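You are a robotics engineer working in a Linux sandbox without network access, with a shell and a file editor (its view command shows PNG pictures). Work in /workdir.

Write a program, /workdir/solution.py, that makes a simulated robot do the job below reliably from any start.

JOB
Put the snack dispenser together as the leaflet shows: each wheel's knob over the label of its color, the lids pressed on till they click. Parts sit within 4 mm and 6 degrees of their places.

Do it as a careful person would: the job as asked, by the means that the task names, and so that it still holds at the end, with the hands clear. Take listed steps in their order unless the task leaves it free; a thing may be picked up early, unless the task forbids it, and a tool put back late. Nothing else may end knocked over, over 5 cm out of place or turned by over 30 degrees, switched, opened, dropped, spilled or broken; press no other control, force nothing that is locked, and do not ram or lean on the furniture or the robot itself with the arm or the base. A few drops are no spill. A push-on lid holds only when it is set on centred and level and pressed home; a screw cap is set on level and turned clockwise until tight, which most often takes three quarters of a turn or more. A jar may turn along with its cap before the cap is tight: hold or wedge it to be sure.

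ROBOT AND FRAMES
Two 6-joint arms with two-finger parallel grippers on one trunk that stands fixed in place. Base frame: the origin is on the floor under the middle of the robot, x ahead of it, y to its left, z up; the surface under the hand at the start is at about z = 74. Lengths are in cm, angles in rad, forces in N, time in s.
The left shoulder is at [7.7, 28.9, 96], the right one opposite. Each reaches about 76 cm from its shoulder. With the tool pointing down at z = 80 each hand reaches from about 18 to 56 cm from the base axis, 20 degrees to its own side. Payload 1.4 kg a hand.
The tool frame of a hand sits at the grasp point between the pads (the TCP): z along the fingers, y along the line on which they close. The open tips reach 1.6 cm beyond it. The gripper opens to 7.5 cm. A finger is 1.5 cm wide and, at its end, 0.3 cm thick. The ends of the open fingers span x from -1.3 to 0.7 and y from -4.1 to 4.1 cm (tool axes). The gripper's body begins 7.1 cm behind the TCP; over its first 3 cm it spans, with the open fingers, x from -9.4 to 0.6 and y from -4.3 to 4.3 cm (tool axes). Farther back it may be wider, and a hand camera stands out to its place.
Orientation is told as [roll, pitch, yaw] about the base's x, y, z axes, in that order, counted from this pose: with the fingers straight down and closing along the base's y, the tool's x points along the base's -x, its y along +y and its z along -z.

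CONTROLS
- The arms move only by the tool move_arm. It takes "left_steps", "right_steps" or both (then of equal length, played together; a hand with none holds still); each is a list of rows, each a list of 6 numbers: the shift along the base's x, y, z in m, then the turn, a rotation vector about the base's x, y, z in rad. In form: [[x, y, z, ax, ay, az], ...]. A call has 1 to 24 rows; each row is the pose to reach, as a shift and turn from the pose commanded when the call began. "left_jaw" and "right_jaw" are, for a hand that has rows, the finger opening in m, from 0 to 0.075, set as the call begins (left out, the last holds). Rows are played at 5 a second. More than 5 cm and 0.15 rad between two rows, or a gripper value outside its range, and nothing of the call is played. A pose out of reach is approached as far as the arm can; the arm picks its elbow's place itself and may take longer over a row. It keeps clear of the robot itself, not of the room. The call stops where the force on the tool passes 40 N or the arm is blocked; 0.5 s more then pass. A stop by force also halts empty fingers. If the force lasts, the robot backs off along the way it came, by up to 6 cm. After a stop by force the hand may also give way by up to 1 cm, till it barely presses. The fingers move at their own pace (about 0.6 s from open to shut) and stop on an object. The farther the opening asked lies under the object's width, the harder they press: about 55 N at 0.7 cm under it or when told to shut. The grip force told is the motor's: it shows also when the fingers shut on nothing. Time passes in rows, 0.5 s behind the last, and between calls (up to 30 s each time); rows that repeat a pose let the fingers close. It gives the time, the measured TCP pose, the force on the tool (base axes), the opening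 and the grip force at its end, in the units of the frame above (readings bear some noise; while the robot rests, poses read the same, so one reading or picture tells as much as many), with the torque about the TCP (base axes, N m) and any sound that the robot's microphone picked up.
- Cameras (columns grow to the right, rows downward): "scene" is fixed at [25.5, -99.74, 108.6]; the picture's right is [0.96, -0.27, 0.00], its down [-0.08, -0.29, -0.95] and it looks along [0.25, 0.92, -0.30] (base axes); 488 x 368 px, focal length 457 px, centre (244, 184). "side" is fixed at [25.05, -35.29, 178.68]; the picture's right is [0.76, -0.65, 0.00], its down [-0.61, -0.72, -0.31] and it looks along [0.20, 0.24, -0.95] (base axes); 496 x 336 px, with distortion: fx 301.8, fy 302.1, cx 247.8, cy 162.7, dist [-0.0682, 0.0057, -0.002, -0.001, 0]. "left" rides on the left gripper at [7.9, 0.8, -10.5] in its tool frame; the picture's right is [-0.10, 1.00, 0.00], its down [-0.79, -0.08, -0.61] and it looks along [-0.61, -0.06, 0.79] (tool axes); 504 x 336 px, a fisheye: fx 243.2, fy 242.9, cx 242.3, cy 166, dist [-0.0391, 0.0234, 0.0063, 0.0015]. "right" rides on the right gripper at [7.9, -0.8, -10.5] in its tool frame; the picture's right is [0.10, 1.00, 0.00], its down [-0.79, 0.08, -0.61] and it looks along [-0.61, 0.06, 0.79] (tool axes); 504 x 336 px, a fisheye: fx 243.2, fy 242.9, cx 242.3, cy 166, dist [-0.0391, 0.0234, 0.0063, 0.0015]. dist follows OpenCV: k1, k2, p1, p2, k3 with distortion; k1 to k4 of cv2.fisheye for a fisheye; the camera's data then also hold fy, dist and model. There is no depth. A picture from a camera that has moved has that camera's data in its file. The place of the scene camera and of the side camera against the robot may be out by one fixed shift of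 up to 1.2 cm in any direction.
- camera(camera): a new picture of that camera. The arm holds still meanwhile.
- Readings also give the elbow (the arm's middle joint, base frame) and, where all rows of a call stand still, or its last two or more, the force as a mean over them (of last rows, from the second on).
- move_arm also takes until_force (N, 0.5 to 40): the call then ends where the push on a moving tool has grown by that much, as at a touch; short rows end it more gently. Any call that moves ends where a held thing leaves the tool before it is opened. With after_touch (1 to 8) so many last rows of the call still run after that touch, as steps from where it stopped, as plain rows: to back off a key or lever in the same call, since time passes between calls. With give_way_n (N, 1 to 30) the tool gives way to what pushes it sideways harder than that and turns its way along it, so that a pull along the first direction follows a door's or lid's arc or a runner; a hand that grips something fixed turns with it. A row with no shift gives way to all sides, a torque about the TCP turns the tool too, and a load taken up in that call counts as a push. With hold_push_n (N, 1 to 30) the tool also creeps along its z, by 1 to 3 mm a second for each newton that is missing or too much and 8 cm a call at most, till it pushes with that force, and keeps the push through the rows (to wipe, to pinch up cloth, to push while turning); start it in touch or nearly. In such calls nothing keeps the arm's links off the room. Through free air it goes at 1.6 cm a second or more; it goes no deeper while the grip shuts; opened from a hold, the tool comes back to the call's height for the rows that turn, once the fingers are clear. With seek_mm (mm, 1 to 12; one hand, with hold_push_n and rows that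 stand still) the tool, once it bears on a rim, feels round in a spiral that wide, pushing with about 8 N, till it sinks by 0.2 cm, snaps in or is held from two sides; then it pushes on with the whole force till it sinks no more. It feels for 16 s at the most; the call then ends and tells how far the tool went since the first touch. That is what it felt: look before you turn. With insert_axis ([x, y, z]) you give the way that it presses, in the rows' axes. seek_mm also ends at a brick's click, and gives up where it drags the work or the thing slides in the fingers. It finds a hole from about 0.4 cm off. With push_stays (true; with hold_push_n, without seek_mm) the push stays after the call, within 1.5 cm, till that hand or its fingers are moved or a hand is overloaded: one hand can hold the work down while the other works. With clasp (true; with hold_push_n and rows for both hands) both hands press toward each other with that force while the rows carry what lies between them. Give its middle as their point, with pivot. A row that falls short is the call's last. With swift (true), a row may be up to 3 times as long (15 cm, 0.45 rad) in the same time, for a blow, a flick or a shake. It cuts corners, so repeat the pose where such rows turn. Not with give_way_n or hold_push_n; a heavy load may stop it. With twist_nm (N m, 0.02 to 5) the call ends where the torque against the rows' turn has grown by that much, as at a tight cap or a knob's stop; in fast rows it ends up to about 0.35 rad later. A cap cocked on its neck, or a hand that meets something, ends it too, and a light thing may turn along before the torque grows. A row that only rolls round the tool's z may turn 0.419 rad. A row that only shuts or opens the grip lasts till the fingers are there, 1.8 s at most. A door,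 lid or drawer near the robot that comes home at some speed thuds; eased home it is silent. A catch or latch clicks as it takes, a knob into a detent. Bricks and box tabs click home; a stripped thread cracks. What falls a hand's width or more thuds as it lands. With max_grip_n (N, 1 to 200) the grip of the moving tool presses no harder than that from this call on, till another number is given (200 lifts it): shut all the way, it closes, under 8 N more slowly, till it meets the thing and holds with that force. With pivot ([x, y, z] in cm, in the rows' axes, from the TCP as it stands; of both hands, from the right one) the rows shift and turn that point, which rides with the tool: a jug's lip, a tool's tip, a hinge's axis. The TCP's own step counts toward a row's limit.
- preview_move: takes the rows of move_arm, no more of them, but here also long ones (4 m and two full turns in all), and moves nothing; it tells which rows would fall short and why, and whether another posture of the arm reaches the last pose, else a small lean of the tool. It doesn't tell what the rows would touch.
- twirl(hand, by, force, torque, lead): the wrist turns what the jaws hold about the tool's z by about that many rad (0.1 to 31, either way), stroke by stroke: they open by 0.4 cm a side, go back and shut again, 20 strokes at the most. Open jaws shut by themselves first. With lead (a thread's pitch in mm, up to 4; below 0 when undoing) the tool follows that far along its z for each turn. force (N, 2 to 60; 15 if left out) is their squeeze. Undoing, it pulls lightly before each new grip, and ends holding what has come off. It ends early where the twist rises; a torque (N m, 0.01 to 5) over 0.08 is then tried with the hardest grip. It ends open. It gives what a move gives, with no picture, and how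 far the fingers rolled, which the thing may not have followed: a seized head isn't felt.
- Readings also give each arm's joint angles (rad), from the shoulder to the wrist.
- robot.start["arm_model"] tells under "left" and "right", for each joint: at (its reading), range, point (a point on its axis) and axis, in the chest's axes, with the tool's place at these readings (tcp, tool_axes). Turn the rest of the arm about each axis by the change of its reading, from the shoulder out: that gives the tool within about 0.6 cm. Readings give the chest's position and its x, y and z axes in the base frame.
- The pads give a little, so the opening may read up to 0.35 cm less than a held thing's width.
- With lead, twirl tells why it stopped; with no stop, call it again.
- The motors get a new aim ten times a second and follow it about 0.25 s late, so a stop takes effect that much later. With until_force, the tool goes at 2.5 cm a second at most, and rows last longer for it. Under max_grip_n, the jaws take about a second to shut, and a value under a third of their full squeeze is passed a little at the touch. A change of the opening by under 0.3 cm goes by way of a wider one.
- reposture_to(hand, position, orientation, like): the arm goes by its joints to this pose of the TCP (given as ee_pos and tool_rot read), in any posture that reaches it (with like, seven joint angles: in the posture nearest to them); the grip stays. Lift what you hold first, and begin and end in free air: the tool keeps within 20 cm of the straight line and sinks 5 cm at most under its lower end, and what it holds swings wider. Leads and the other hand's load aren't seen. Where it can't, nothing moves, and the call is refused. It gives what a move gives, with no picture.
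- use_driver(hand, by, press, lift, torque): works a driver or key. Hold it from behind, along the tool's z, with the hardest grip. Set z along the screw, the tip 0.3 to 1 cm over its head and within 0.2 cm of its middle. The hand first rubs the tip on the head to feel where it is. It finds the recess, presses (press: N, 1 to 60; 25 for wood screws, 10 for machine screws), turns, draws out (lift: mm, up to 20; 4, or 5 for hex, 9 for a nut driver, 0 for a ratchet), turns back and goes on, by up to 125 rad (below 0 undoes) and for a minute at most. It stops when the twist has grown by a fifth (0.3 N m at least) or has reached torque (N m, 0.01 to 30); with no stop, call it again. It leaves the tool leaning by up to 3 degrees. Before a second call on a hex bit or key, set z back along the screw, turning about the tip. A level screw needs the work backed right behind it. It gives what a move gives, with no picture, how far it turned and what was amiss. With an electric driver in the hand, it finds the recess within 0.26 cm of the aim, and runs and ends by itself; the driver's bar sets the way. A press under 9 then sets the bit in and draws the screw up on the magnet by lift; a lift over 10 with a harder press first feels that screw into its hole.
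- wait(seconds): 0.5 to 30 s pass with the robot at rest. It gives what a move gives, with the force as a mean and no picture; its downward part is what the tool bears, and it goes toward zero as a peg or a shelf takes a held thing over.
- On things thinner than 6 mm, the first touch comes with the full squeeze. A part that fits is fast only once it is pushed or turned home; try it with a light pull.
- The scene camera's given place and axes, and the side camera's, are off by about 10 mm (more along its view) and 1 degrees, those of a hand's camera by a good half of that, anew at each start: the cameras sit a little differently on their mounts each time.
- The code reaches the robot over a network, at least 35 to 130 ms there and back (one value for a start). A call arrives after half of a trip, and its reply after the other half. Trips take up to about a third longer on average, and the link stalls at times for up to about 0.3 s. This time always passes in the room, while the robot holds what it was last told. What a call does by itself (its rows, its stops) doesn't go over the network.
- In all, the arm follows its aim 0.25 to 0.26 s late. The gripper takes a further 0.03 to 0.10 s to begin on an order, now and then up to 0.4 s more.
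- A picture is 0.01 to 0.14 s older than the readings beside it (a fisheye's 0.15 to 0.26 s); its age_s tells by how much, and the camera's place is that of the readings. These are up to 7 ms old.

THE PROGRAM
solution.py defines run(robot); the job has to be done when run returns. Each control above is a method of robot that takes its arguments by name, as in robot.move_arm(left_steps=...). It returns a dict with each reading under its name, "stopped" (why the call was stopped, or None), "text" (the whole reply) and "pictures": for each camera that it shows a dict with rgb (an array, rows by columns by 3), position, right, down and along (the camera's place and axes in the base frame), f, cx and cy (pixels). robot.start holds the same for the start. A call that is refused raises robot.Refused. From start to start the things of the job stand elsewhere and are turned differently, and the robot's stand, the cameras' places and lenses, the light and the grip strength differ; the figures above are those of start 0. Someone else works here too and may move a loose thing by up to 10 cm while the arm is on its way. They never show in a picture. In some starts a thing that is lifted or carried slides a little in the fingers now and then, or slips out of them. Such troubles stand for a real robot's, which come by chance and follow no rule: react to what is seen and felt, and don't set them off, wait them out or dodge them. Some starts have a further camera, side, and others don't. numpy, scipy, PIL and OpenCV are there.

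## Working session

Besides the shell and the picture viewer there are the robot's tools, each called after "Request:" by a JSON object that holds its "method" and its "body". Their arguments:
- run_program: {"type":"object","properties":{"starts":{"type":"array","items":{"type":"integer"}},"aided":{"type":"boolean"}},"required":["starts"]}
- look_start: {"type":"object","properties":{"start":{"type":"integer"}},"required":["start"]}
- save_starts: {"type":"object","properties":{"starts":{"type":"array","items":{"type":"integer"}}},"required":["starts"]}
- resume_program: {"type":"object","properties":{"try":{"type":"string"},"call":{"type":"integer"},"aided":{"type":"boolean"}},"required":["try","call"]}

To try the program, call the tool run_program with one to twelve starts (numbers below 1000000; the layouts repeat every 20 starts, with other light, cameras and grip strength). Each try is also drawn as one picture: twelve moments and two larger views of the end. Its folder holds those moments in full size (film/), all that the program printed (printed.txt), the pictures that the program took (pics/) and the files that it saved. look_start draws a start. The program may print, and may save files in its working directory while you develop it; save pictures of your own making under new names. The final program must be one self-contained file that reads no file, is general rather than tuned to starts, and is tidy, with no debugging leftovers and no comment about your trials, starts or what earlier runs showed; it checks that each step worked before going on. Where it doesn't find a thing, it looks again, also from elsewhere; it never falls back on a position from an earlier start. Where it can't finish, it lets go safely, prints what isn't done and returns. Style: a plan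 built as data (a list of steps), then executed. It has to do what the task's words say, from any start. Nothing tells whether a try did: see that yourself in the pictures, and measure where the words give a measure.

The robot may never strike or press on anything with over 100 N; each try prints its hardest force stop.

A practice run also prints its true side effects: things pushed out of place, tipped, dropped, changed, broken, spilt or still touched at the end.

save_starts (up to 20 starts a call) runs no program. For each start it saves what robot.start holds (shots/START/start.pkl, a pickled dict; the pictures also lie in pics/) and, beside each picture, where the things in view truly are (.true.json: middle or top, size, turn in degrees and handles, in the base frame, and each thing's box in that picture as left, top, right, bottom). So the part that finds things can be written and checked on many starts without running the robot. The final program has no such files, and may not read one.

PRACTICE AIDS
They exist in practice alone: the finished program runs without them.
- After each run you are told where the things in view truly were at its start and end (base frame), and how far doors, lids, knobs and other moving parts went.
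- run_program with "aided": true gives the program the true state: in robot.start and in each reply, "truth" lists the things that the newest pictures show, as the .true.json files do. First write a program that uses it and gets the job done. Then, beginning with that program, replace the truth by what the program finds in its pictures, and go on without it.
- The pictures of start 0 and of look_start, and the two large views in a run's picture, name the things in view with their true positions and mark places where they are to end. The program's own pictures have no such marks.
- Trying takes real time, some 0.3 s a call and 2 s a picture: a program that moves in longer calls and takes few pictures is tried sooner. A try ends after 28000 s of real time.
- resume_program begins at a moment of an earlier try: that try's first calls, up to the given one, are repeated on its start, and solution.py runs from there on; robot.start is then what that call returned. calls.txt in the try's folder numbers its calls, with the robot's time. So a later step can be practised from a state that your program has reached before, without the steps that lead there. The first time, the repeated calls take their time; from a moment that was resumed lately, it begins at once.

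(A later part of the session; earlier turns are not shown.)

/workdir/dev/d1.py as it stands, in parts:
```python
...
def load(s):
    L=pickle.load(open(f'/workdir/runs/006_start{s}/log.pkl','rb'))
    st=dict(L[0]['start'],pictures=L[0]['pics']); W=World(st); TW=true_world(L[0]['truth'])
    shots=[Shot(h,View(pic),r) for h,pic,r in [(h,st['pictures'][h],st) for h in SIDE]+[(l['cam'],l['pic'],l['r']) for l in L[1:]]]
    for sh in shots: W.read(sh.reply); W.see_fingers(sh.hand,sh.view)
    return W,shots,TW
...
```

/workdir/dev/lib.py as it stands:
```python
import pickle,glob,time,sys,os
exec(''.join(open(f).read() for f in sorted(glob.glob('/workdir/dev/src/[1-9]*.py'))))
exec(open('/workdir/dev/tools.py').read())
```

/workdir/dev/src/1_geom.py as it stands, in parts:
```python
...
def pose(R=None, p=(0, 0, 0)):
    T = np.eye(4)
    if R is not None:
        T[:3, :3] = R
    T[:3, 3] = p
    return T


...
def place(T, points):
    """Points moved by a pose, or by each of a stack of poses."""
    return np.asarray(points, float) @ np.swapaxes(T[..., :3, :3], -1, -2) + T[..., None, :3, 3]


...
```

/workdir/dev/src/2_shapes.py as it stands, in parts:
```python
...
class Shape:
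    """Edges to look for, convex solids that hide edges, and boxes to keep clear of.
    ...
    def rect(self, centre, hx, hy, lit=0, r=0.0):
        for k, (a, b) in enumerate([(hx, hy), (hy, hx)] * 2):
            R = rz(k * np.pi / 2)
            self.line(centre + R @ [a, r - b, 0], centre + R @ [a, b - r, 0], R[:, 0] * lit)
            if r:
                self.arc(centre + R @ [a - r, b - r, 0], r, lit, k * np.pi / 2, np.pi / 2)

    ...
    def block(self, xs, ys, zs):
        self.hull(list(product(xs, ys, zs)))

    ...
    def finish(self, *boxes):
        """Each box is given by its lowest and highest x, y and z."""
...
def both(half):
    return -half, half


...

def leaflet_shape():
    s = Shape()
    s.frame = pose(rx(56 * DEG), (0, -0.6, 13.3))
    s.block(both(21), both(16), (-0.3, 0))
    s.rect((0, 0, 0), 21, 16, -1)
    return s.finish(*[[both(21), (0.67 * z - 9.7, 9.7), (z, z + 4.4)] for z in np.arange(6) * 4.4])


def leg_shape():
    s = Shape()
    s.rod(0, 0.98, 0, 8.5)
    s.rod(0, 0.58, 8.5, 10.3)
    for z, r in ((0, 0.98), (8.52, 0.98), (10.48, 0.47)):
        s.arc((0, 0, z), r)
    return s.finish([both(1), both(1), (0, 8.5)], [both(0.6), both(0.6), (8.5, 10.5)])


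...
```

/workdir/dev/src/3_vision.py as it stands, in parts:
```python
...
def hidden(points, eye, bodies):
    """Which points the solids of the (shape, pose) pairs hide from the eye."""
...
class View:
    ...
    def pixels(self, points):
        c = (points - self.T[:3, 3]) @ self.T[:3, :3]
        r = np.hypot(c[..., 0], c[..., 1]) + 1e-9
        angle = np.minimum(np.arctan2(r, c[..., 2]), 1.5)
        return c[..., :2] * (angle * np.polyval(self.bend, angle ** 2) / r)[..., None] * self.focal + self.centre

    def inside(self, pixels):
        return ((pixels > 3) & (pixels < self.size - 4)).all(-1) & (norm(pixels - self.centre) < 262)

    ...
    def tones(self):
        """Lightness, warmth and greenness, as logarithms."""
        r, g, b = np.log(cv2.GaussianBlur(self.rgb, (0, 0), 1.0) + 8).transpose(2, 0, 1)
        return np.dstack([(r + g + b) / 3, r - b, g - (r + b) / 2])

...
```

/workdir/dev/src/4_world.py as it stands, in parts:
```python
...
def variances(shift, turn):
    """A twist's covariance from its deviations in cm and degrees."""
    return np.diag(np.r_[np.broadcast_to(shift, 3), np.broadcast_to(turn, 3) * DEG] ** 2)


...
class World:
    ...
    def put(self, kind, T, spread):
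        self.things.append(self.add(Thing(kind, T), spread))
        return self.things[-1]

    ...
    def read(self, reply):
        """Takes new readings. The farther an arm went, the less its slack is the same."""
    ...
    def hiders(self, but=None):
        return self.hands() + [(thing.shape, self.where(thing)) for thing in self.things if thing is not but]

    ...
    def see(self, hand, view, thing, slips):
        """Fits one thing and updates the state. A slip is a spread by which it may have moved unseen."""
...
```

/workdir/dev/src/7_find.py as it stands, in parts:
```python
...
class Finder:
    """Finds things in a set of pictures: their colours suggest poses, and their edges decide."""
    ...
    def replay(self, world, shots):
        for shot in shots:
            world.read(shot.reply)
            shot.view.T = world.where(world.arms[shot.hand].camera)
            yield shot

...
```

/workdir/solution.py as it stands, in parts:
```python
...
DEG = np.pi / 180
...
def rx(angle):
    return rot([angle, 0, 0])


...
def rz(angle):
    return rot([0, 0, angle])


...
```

View /workdir/v/a.png

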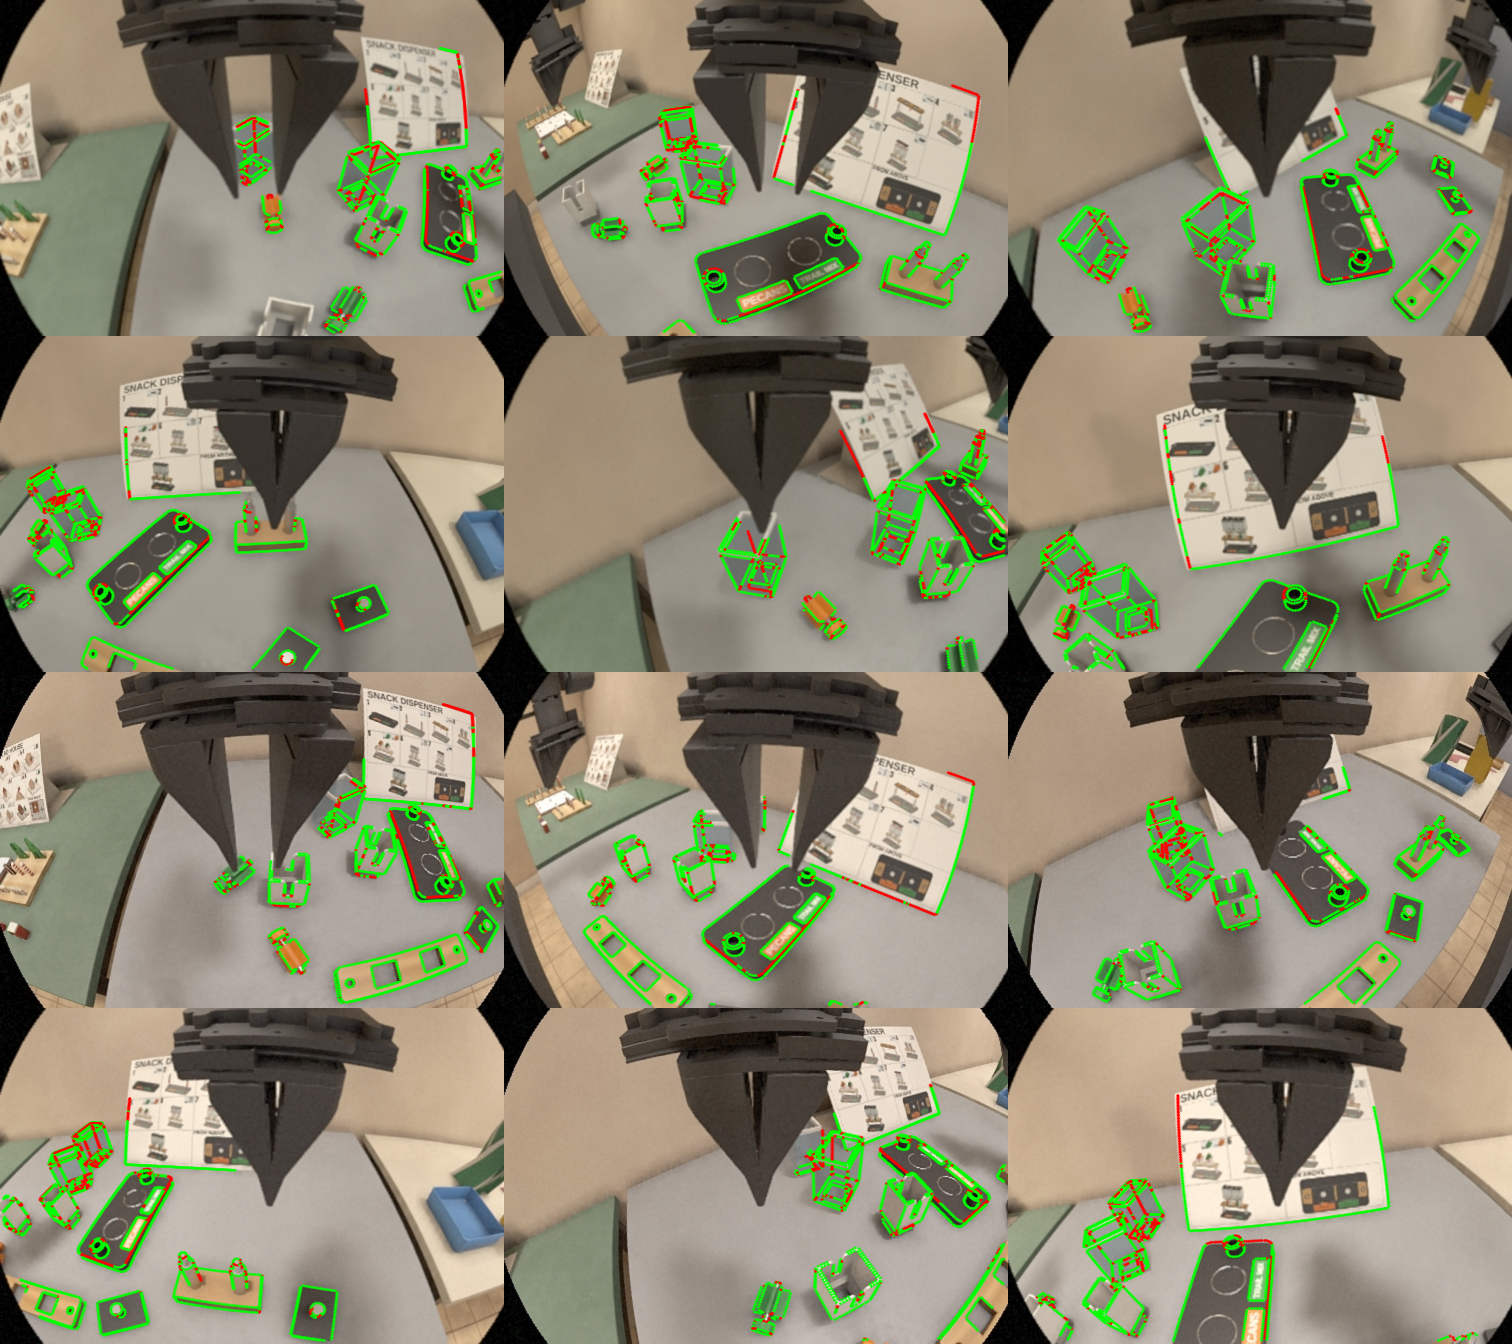

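```bash
cd /workdir && cat > /tmp/lf.py <<'E'
__name__='x'; exec(open('/workdir/dev/d1.py').read())
from scipy.optimize import minimize
from scipy.ndimage import map_coordinates
for s,x0 in ((12,[81,-2,-95]),(2,[81,-16,-95]),(16,[80,-16,-93]),(4,[77,15,-87])):
    W,shots,TW=load(s)
    for n,T in TW: W.put(n,T,variances((.1,.1,.01),(.1,.1,.7)))
    F=Finder(W,shots)
    for sh in F.replay(W,shots):
        for t in W.things: W.see(sh.hand,sh.view,t,[W.NUDGED*.2])
    V=[(sh.view,W.hiders()) for sh in F.replay(W,shots)]
    def pts(p):
        x,y,yaw,lean,hw,L,z0=p; T=pose(rz(yaw*DEG),(x,y,74))@pose(rx(lean*DEG),(0,-9.5,z0)); u=np.linspace(0,1,30)
        return place(T,np.vstack([np.c_[hw*(2*u-1),0*u,0*u],np.c_[hw*(2*u-1),L+0*u,0*u],np.c_[hw+0*u,L*u,0*u],np.c_[-hw+0*u,L*u,0*u]]))
    p=np.r_[x0,56,21,32,0.2]
    for blur in (6,3,1.5):
        M=[]
        for v,h in V:
            P=pts(p); k=np.flatnonzero(v.inside(v.pixels(P))); k=k[~hidden(P[k],v.T[:3,3],h)]
            wh=cv2.GaussianBlur(np.float32(cv2.morphologyEx(v.tones[...,0].copy(),cv2.MORPH_CLOSE,np.ones((5,5)))),(0,0),blur); g=np.hypot(cv2.Sobel(wh,-1,1,0),cv2.Sobel(wh,-1,0,1)); M.append((v,k,np.minimum(g,1.5/blur)))
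        def f(p): P=pts(p); return -sum(map_coordinates(g,v.pixels(P[k]).T[::-1],order=1).sum() for v,k,g in M if len(k))+20*(p[6]-.2)**2
        p=minimize(f,p,method='Powell').x
    print(s,p)
E
python3 /tmp/lf.py
```

```text
12 [ 83.2   -0.58 -95.01  55.94  20.4   31.35  -0.03]
2 [ 81.58 -15.01 -93.73  62.69  21.11  28.82   1.1 ]
16 [ 82.02 -15.93 -93.49  62.06  21.09  28.95   1.15]
4 [ 77.39  15.76 -86.94  62.03  21.07  29.04   1.18]
```

```bash
cd /workdir/dev && python3 - <<'E'
p='src/2_shapes.py'; s=open(p).read()
a=s.index("def leaflet_shape"); b=s.index("def leg_shape")
s=s[:a]+'''def leaflet_shape():
    s = Shape()
    s.frame = pose(rx(62 * DEG), (0, -2.6, 13.4))
    s.block(both(21), both(14.85), (-0.3, 0))
    s.rect((0, 0, 0), 21, 14.85, -1)
    return s.finish(*[[both(21), (0.53 * z - 9.7, 9.7), (z, z + 4.4)] for z in np.arange(6) * 4.4])


'''+s[b:]
open(p,'w').write(s)
E
grep -n "LOOK" ../runs/022_start113/log.txt | tail -5 | cut -c1-200; grep -n "LOOK" ../runs/022_start104/log.txt | tail -3 | cut -c1-200;  grep -n "LOOK" ../runs/022_start100/log.txt | tail -2 | cut -c1-200; for s in 107 109; do grep -E "^(GRIP|SET_DOWN|INSERT|TROUBLE|STOP)|heard|stopped" ../runs/022_start$s/log.txt | sed -E 's/ +/ /g; s/\[ /[/g' | cut -c1-150 | grep -v "^GRIP\|^INSERT"; done; grep -A12 "INSERT canister" ../runs/022_start107/log.txt | grep LOOK | cut -c1-220;  grep -A12 "INSERT lid" ../runs/022_start107/log.txt | grep LOOK | cut -c1-220; grep "LOOK" ../runs/022_start107/log.txt | tail -3 | cut -c1-220
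```

```text
162:  LOOK 50 l observe foo66/153 blo79/39 lid63/42 lid59/29 can78/135 leg69/41 leg59/35 bri80/212
170:  LOOK 51 r insert bri69/134
174:  LOOK 52 r insert foo86/55 bri74/164 blo82/80 lid66/75 lid57/18! can72/305 can59/156 chu66/88
175:  LOOK 53 l insert foo67/153 bri81/225 blo71/20 can78/134 leg72/25 leg54/22!
180:  LOOK 54 l grip can64/84 chu23/146! chu77/124[-0.3  1.7 -0.   0.  -0.  -0.2]
152:  LOOK 44 r insert foo73/242 can72/236 can54/67 chu72/115 chu69/60 gre58/39 leg71/61
153:  LOOK 45 l insert foo67/200 blo74/55 lid62/52 lid61/36 chu75/139 chu71/104 leg66/55 leg59/38
158:  LOOK 46 l grip foo65/87 bri51/178[11.6 10.4 -0.1 -0.   0.   0.2] lid52/26! can59/18 chu62/115 chu68/55 gre53/15! ora62/88
169:  LOOK 48 l insert foo69/241 bri39/52! lid72/11 gre69/53 leg66/33 leg66/30
174:  LOOK 49 r grip bri46/171[-18.4  -4.   -0.1  -0.3  -0.   -0.4] blo85/111 lid58/85 lid64/14
SET_DOWN bridge right [36.17 -18.53] -169 [53s]
SET_DOWN orange left [38.61 28.52] 141 [458s]
 t669 r n3 at[36.75 1.49 104.3 ] off[-0.2 1.7 1.9] F[4. 3. 6.] w2.0 rel[-0.3 -1.8 -0.6 -0.9 0.2 -0.1] ['heard: snap']
 t717 r n3 at[46.09 0.32 104.35] off[1.9 3.4 3.4] F[4. 3. 4.] w2.0 rel[-2.2 -3.8 -0.2 -0.9 0.7 0.2] ['heard: snap']
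SET_DOWN bridge left [29.32 31.97] -91 [58s]
 t58 l n5 [15] at[29.35 31.76 76.06] off[-0.2 -0.9 2.6] F[-0. -2. 4.] w5.55 ["stopped in row 5 (left hand): the force on the tool changed by as much a
SET_DOWN canister left [51.95 32.69] 59 [717s]
 t676 l n3 at[45.64 0.92 104.25] off[1.7 -1.2 3.5] F[2. -1. 6.] w2.0 rel[2.5 1.4 -0.6 0.4 -1.1 -0.1] ['heard: snap']
 t728 r n2 at[38.75 7.09 104.15] off[5.2 4.5 11.2] R3 F[2. 1. 9.] w2.0 rel[-1.4 4.8 0.1 1.6 0.2 0.2] ['heard: snap']
  LOOK 111 l observe blo85/12 lid72/58 can75/173[-1.   2.7  0.  -0.  -0.  -0.8] chu36/56! ora54/19! can57/308[-1.3  0.1  0.2 -0.2 -0.7 -0.1]
  LOOK 112 r observe foo69/99 bri79/114 can52/119 chu73/100 chu72/103 gre45/11! leg60/15 leg65/18 can55/168
  LOOK 113 l observe lid71/56 can72/201 chu50/53 ora36/21! can55/309
  LOOK 114 r observe foo69/100 bri82/114 can51/119 chu73/100 chu71/105 gre38/11! leg62/15 leg66/18 can55/157
  LOOK 122 l observe lid50/24! can72/196 can60/243
  LOOK 123 r observe foo67/96 bri79/105 can66/160 chu75/90 chu65/97 gre37/10! ora40/11! leg61/14 leg67/16 can67/195[-1.6  0.2 -1.  -0.5  3.1 -1.1]
  LOOK 124 l observe blo78/22 lid60/50 can71/181 can57/250[ 1.1 -0.1  1.9 -0.3 -3.4  0.5]
  LOOK 125 r observe foo66/96 bri79/105 can64/160 chu72/90 chu64/97 gre39/10! ora33/11! leg61/14 leg61/16 can57/209
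  LOOK 133 r observe foo55/11! bri78/36 can61/267[ 0.   0.7 -0.1 -0.6 -0.4  1.3] can68/260 chu51/70[-0.3 -0.4  0.3  1.5 -1.3  0.4] chu60/114[ 0.3 -0.3 -0.1  0.9  0.7 -0.3] gre30/26! ora49/27! lid65/143
  LOOK 134 l observe blo73/26 lid78/13 can62/214 can63/217 chu57/59[ 0.3  0.1  0.4 -0.9  1.2  0.1] chu67/56 lid51/65
  LOOK 135 r observe foo51/14! bri78/43 can63/266 can66/274 chu54/88[ 0.  -0.2  0.4  1.  -1.3  0.7] chu61/120 gre28/22! ora50/28! lid64/143
  LOOK 136 l observe blo72/26 lid78/13 can64/180 can62/217 chu59/61[ 0.4  0.2  0.5 -0.5  1.1 -0.4] chu69/56 lid53/67
  LOOK 144 r observe lid60/113 can56/38 can59/244 chu41/41! ora47/10! lid61/147
  LOOK 145 l observe blo74/19 lid69/76[-0.1  0.   0.1 -1.3  0.2  0.1] can62/187 can59/243 chu49/60 chu47/40! lid48/78[ 0.1 -0.   0.5  0.7  1.9 -0.4]
  LOOK 146 r observe lid66/110 can60/53 can55/239 chu39/48! lid61/147[-0.6  0.1  0.4 -0.7 -2.2  0.4]
  LOOK 147 l observe blo74/19 lid64/75 can62/187 can59/210 chu50/61 chu49/41! lid38/79!
  LOOK 148 r insert lid63/83[ 2.4  0.  -3.3  0.   0.6 -0.2]
  LOOK 149 r insert lid58/127[-0.2 -0.3 -0.   0.5  0.8 -1.1] lid66/126 can58/59 can65/162 chu34/55! ora50/13!
  LOOK 150 l insert blo76/19 lid63/74 lid67/74 can61/188 can56/175 chu51/62 chu46/41!
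```

```bash
cd /workdir && cat > /tmp/s.py <<'E'
import re,glob,numpy as np,collections
D=collections.defaultdict(list)
for f in ('022_start107','022_start109','022_start113','022_start104'):
    for l in open(f'/workdir/runs/{f}/log.txt'):
        if 'LOOK' in l:
            tag=l.split()[3]
            for k,s,c in re.findall(r'([a-z]{3})(\d+)/(\d+)',l): D[k,'tower' if tag in('observe','insert') else 'other'].append(int(s)/100-.9/np.sqrt(int(c)))
for k in sorted(D): print(k,len(D[k]),np.percentile(D[k],[1,5,25,50]).round(2))
E
python3 /tmp/s.py
```

```text
('blo', 'other') 108 [0.33 0.48 0.63 0.71]
('blo', 'tower') 77 [0.28 0.37 0.56 0.63]
('bri', 'other') 96 [0.44 0.55 0.65 0.7 ]
('bri', 'tower') 116 [0.29 0.55 0.65 0.68]
('can', 'other') 227 [0.13 0.22 0.45 0.53]
('can', 'tower') 277 [0.29 0.34 0.44 0.52]
('chu', 'other') 150 [0.28 0.35 0.48 0.56]
('chu', 'tower') 243 [0.25 0.33 0.47 0.58]
('foo', 'other') 155 [0.28 0.51 0.57 0.62]
('foo', 'tower') 131 [0.25 0.39 0.58 0.62]
('gre', 'other') 84 [0.29 0.3  0.43 0.48]
('gre', 'tower') 76 [-0.01  0.08  0.35  0.44]
('leg', 'other') 148 [0.06 0.27 0.47 0.55]
('leg', 'tower') 185 [0.12 0.24 0.41 0.5 ]
('lid', 'other') 133 [0.1  0.23 0.36 0.46]
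('lid', 'tower') 164 [0.28 0.33 0.45 0.51]
('ora', 'other') 82 [0.12 0.28 0.42 0.48]
('ora', 'tower') 81 [0.05 0.14 0.31 0.42]
```

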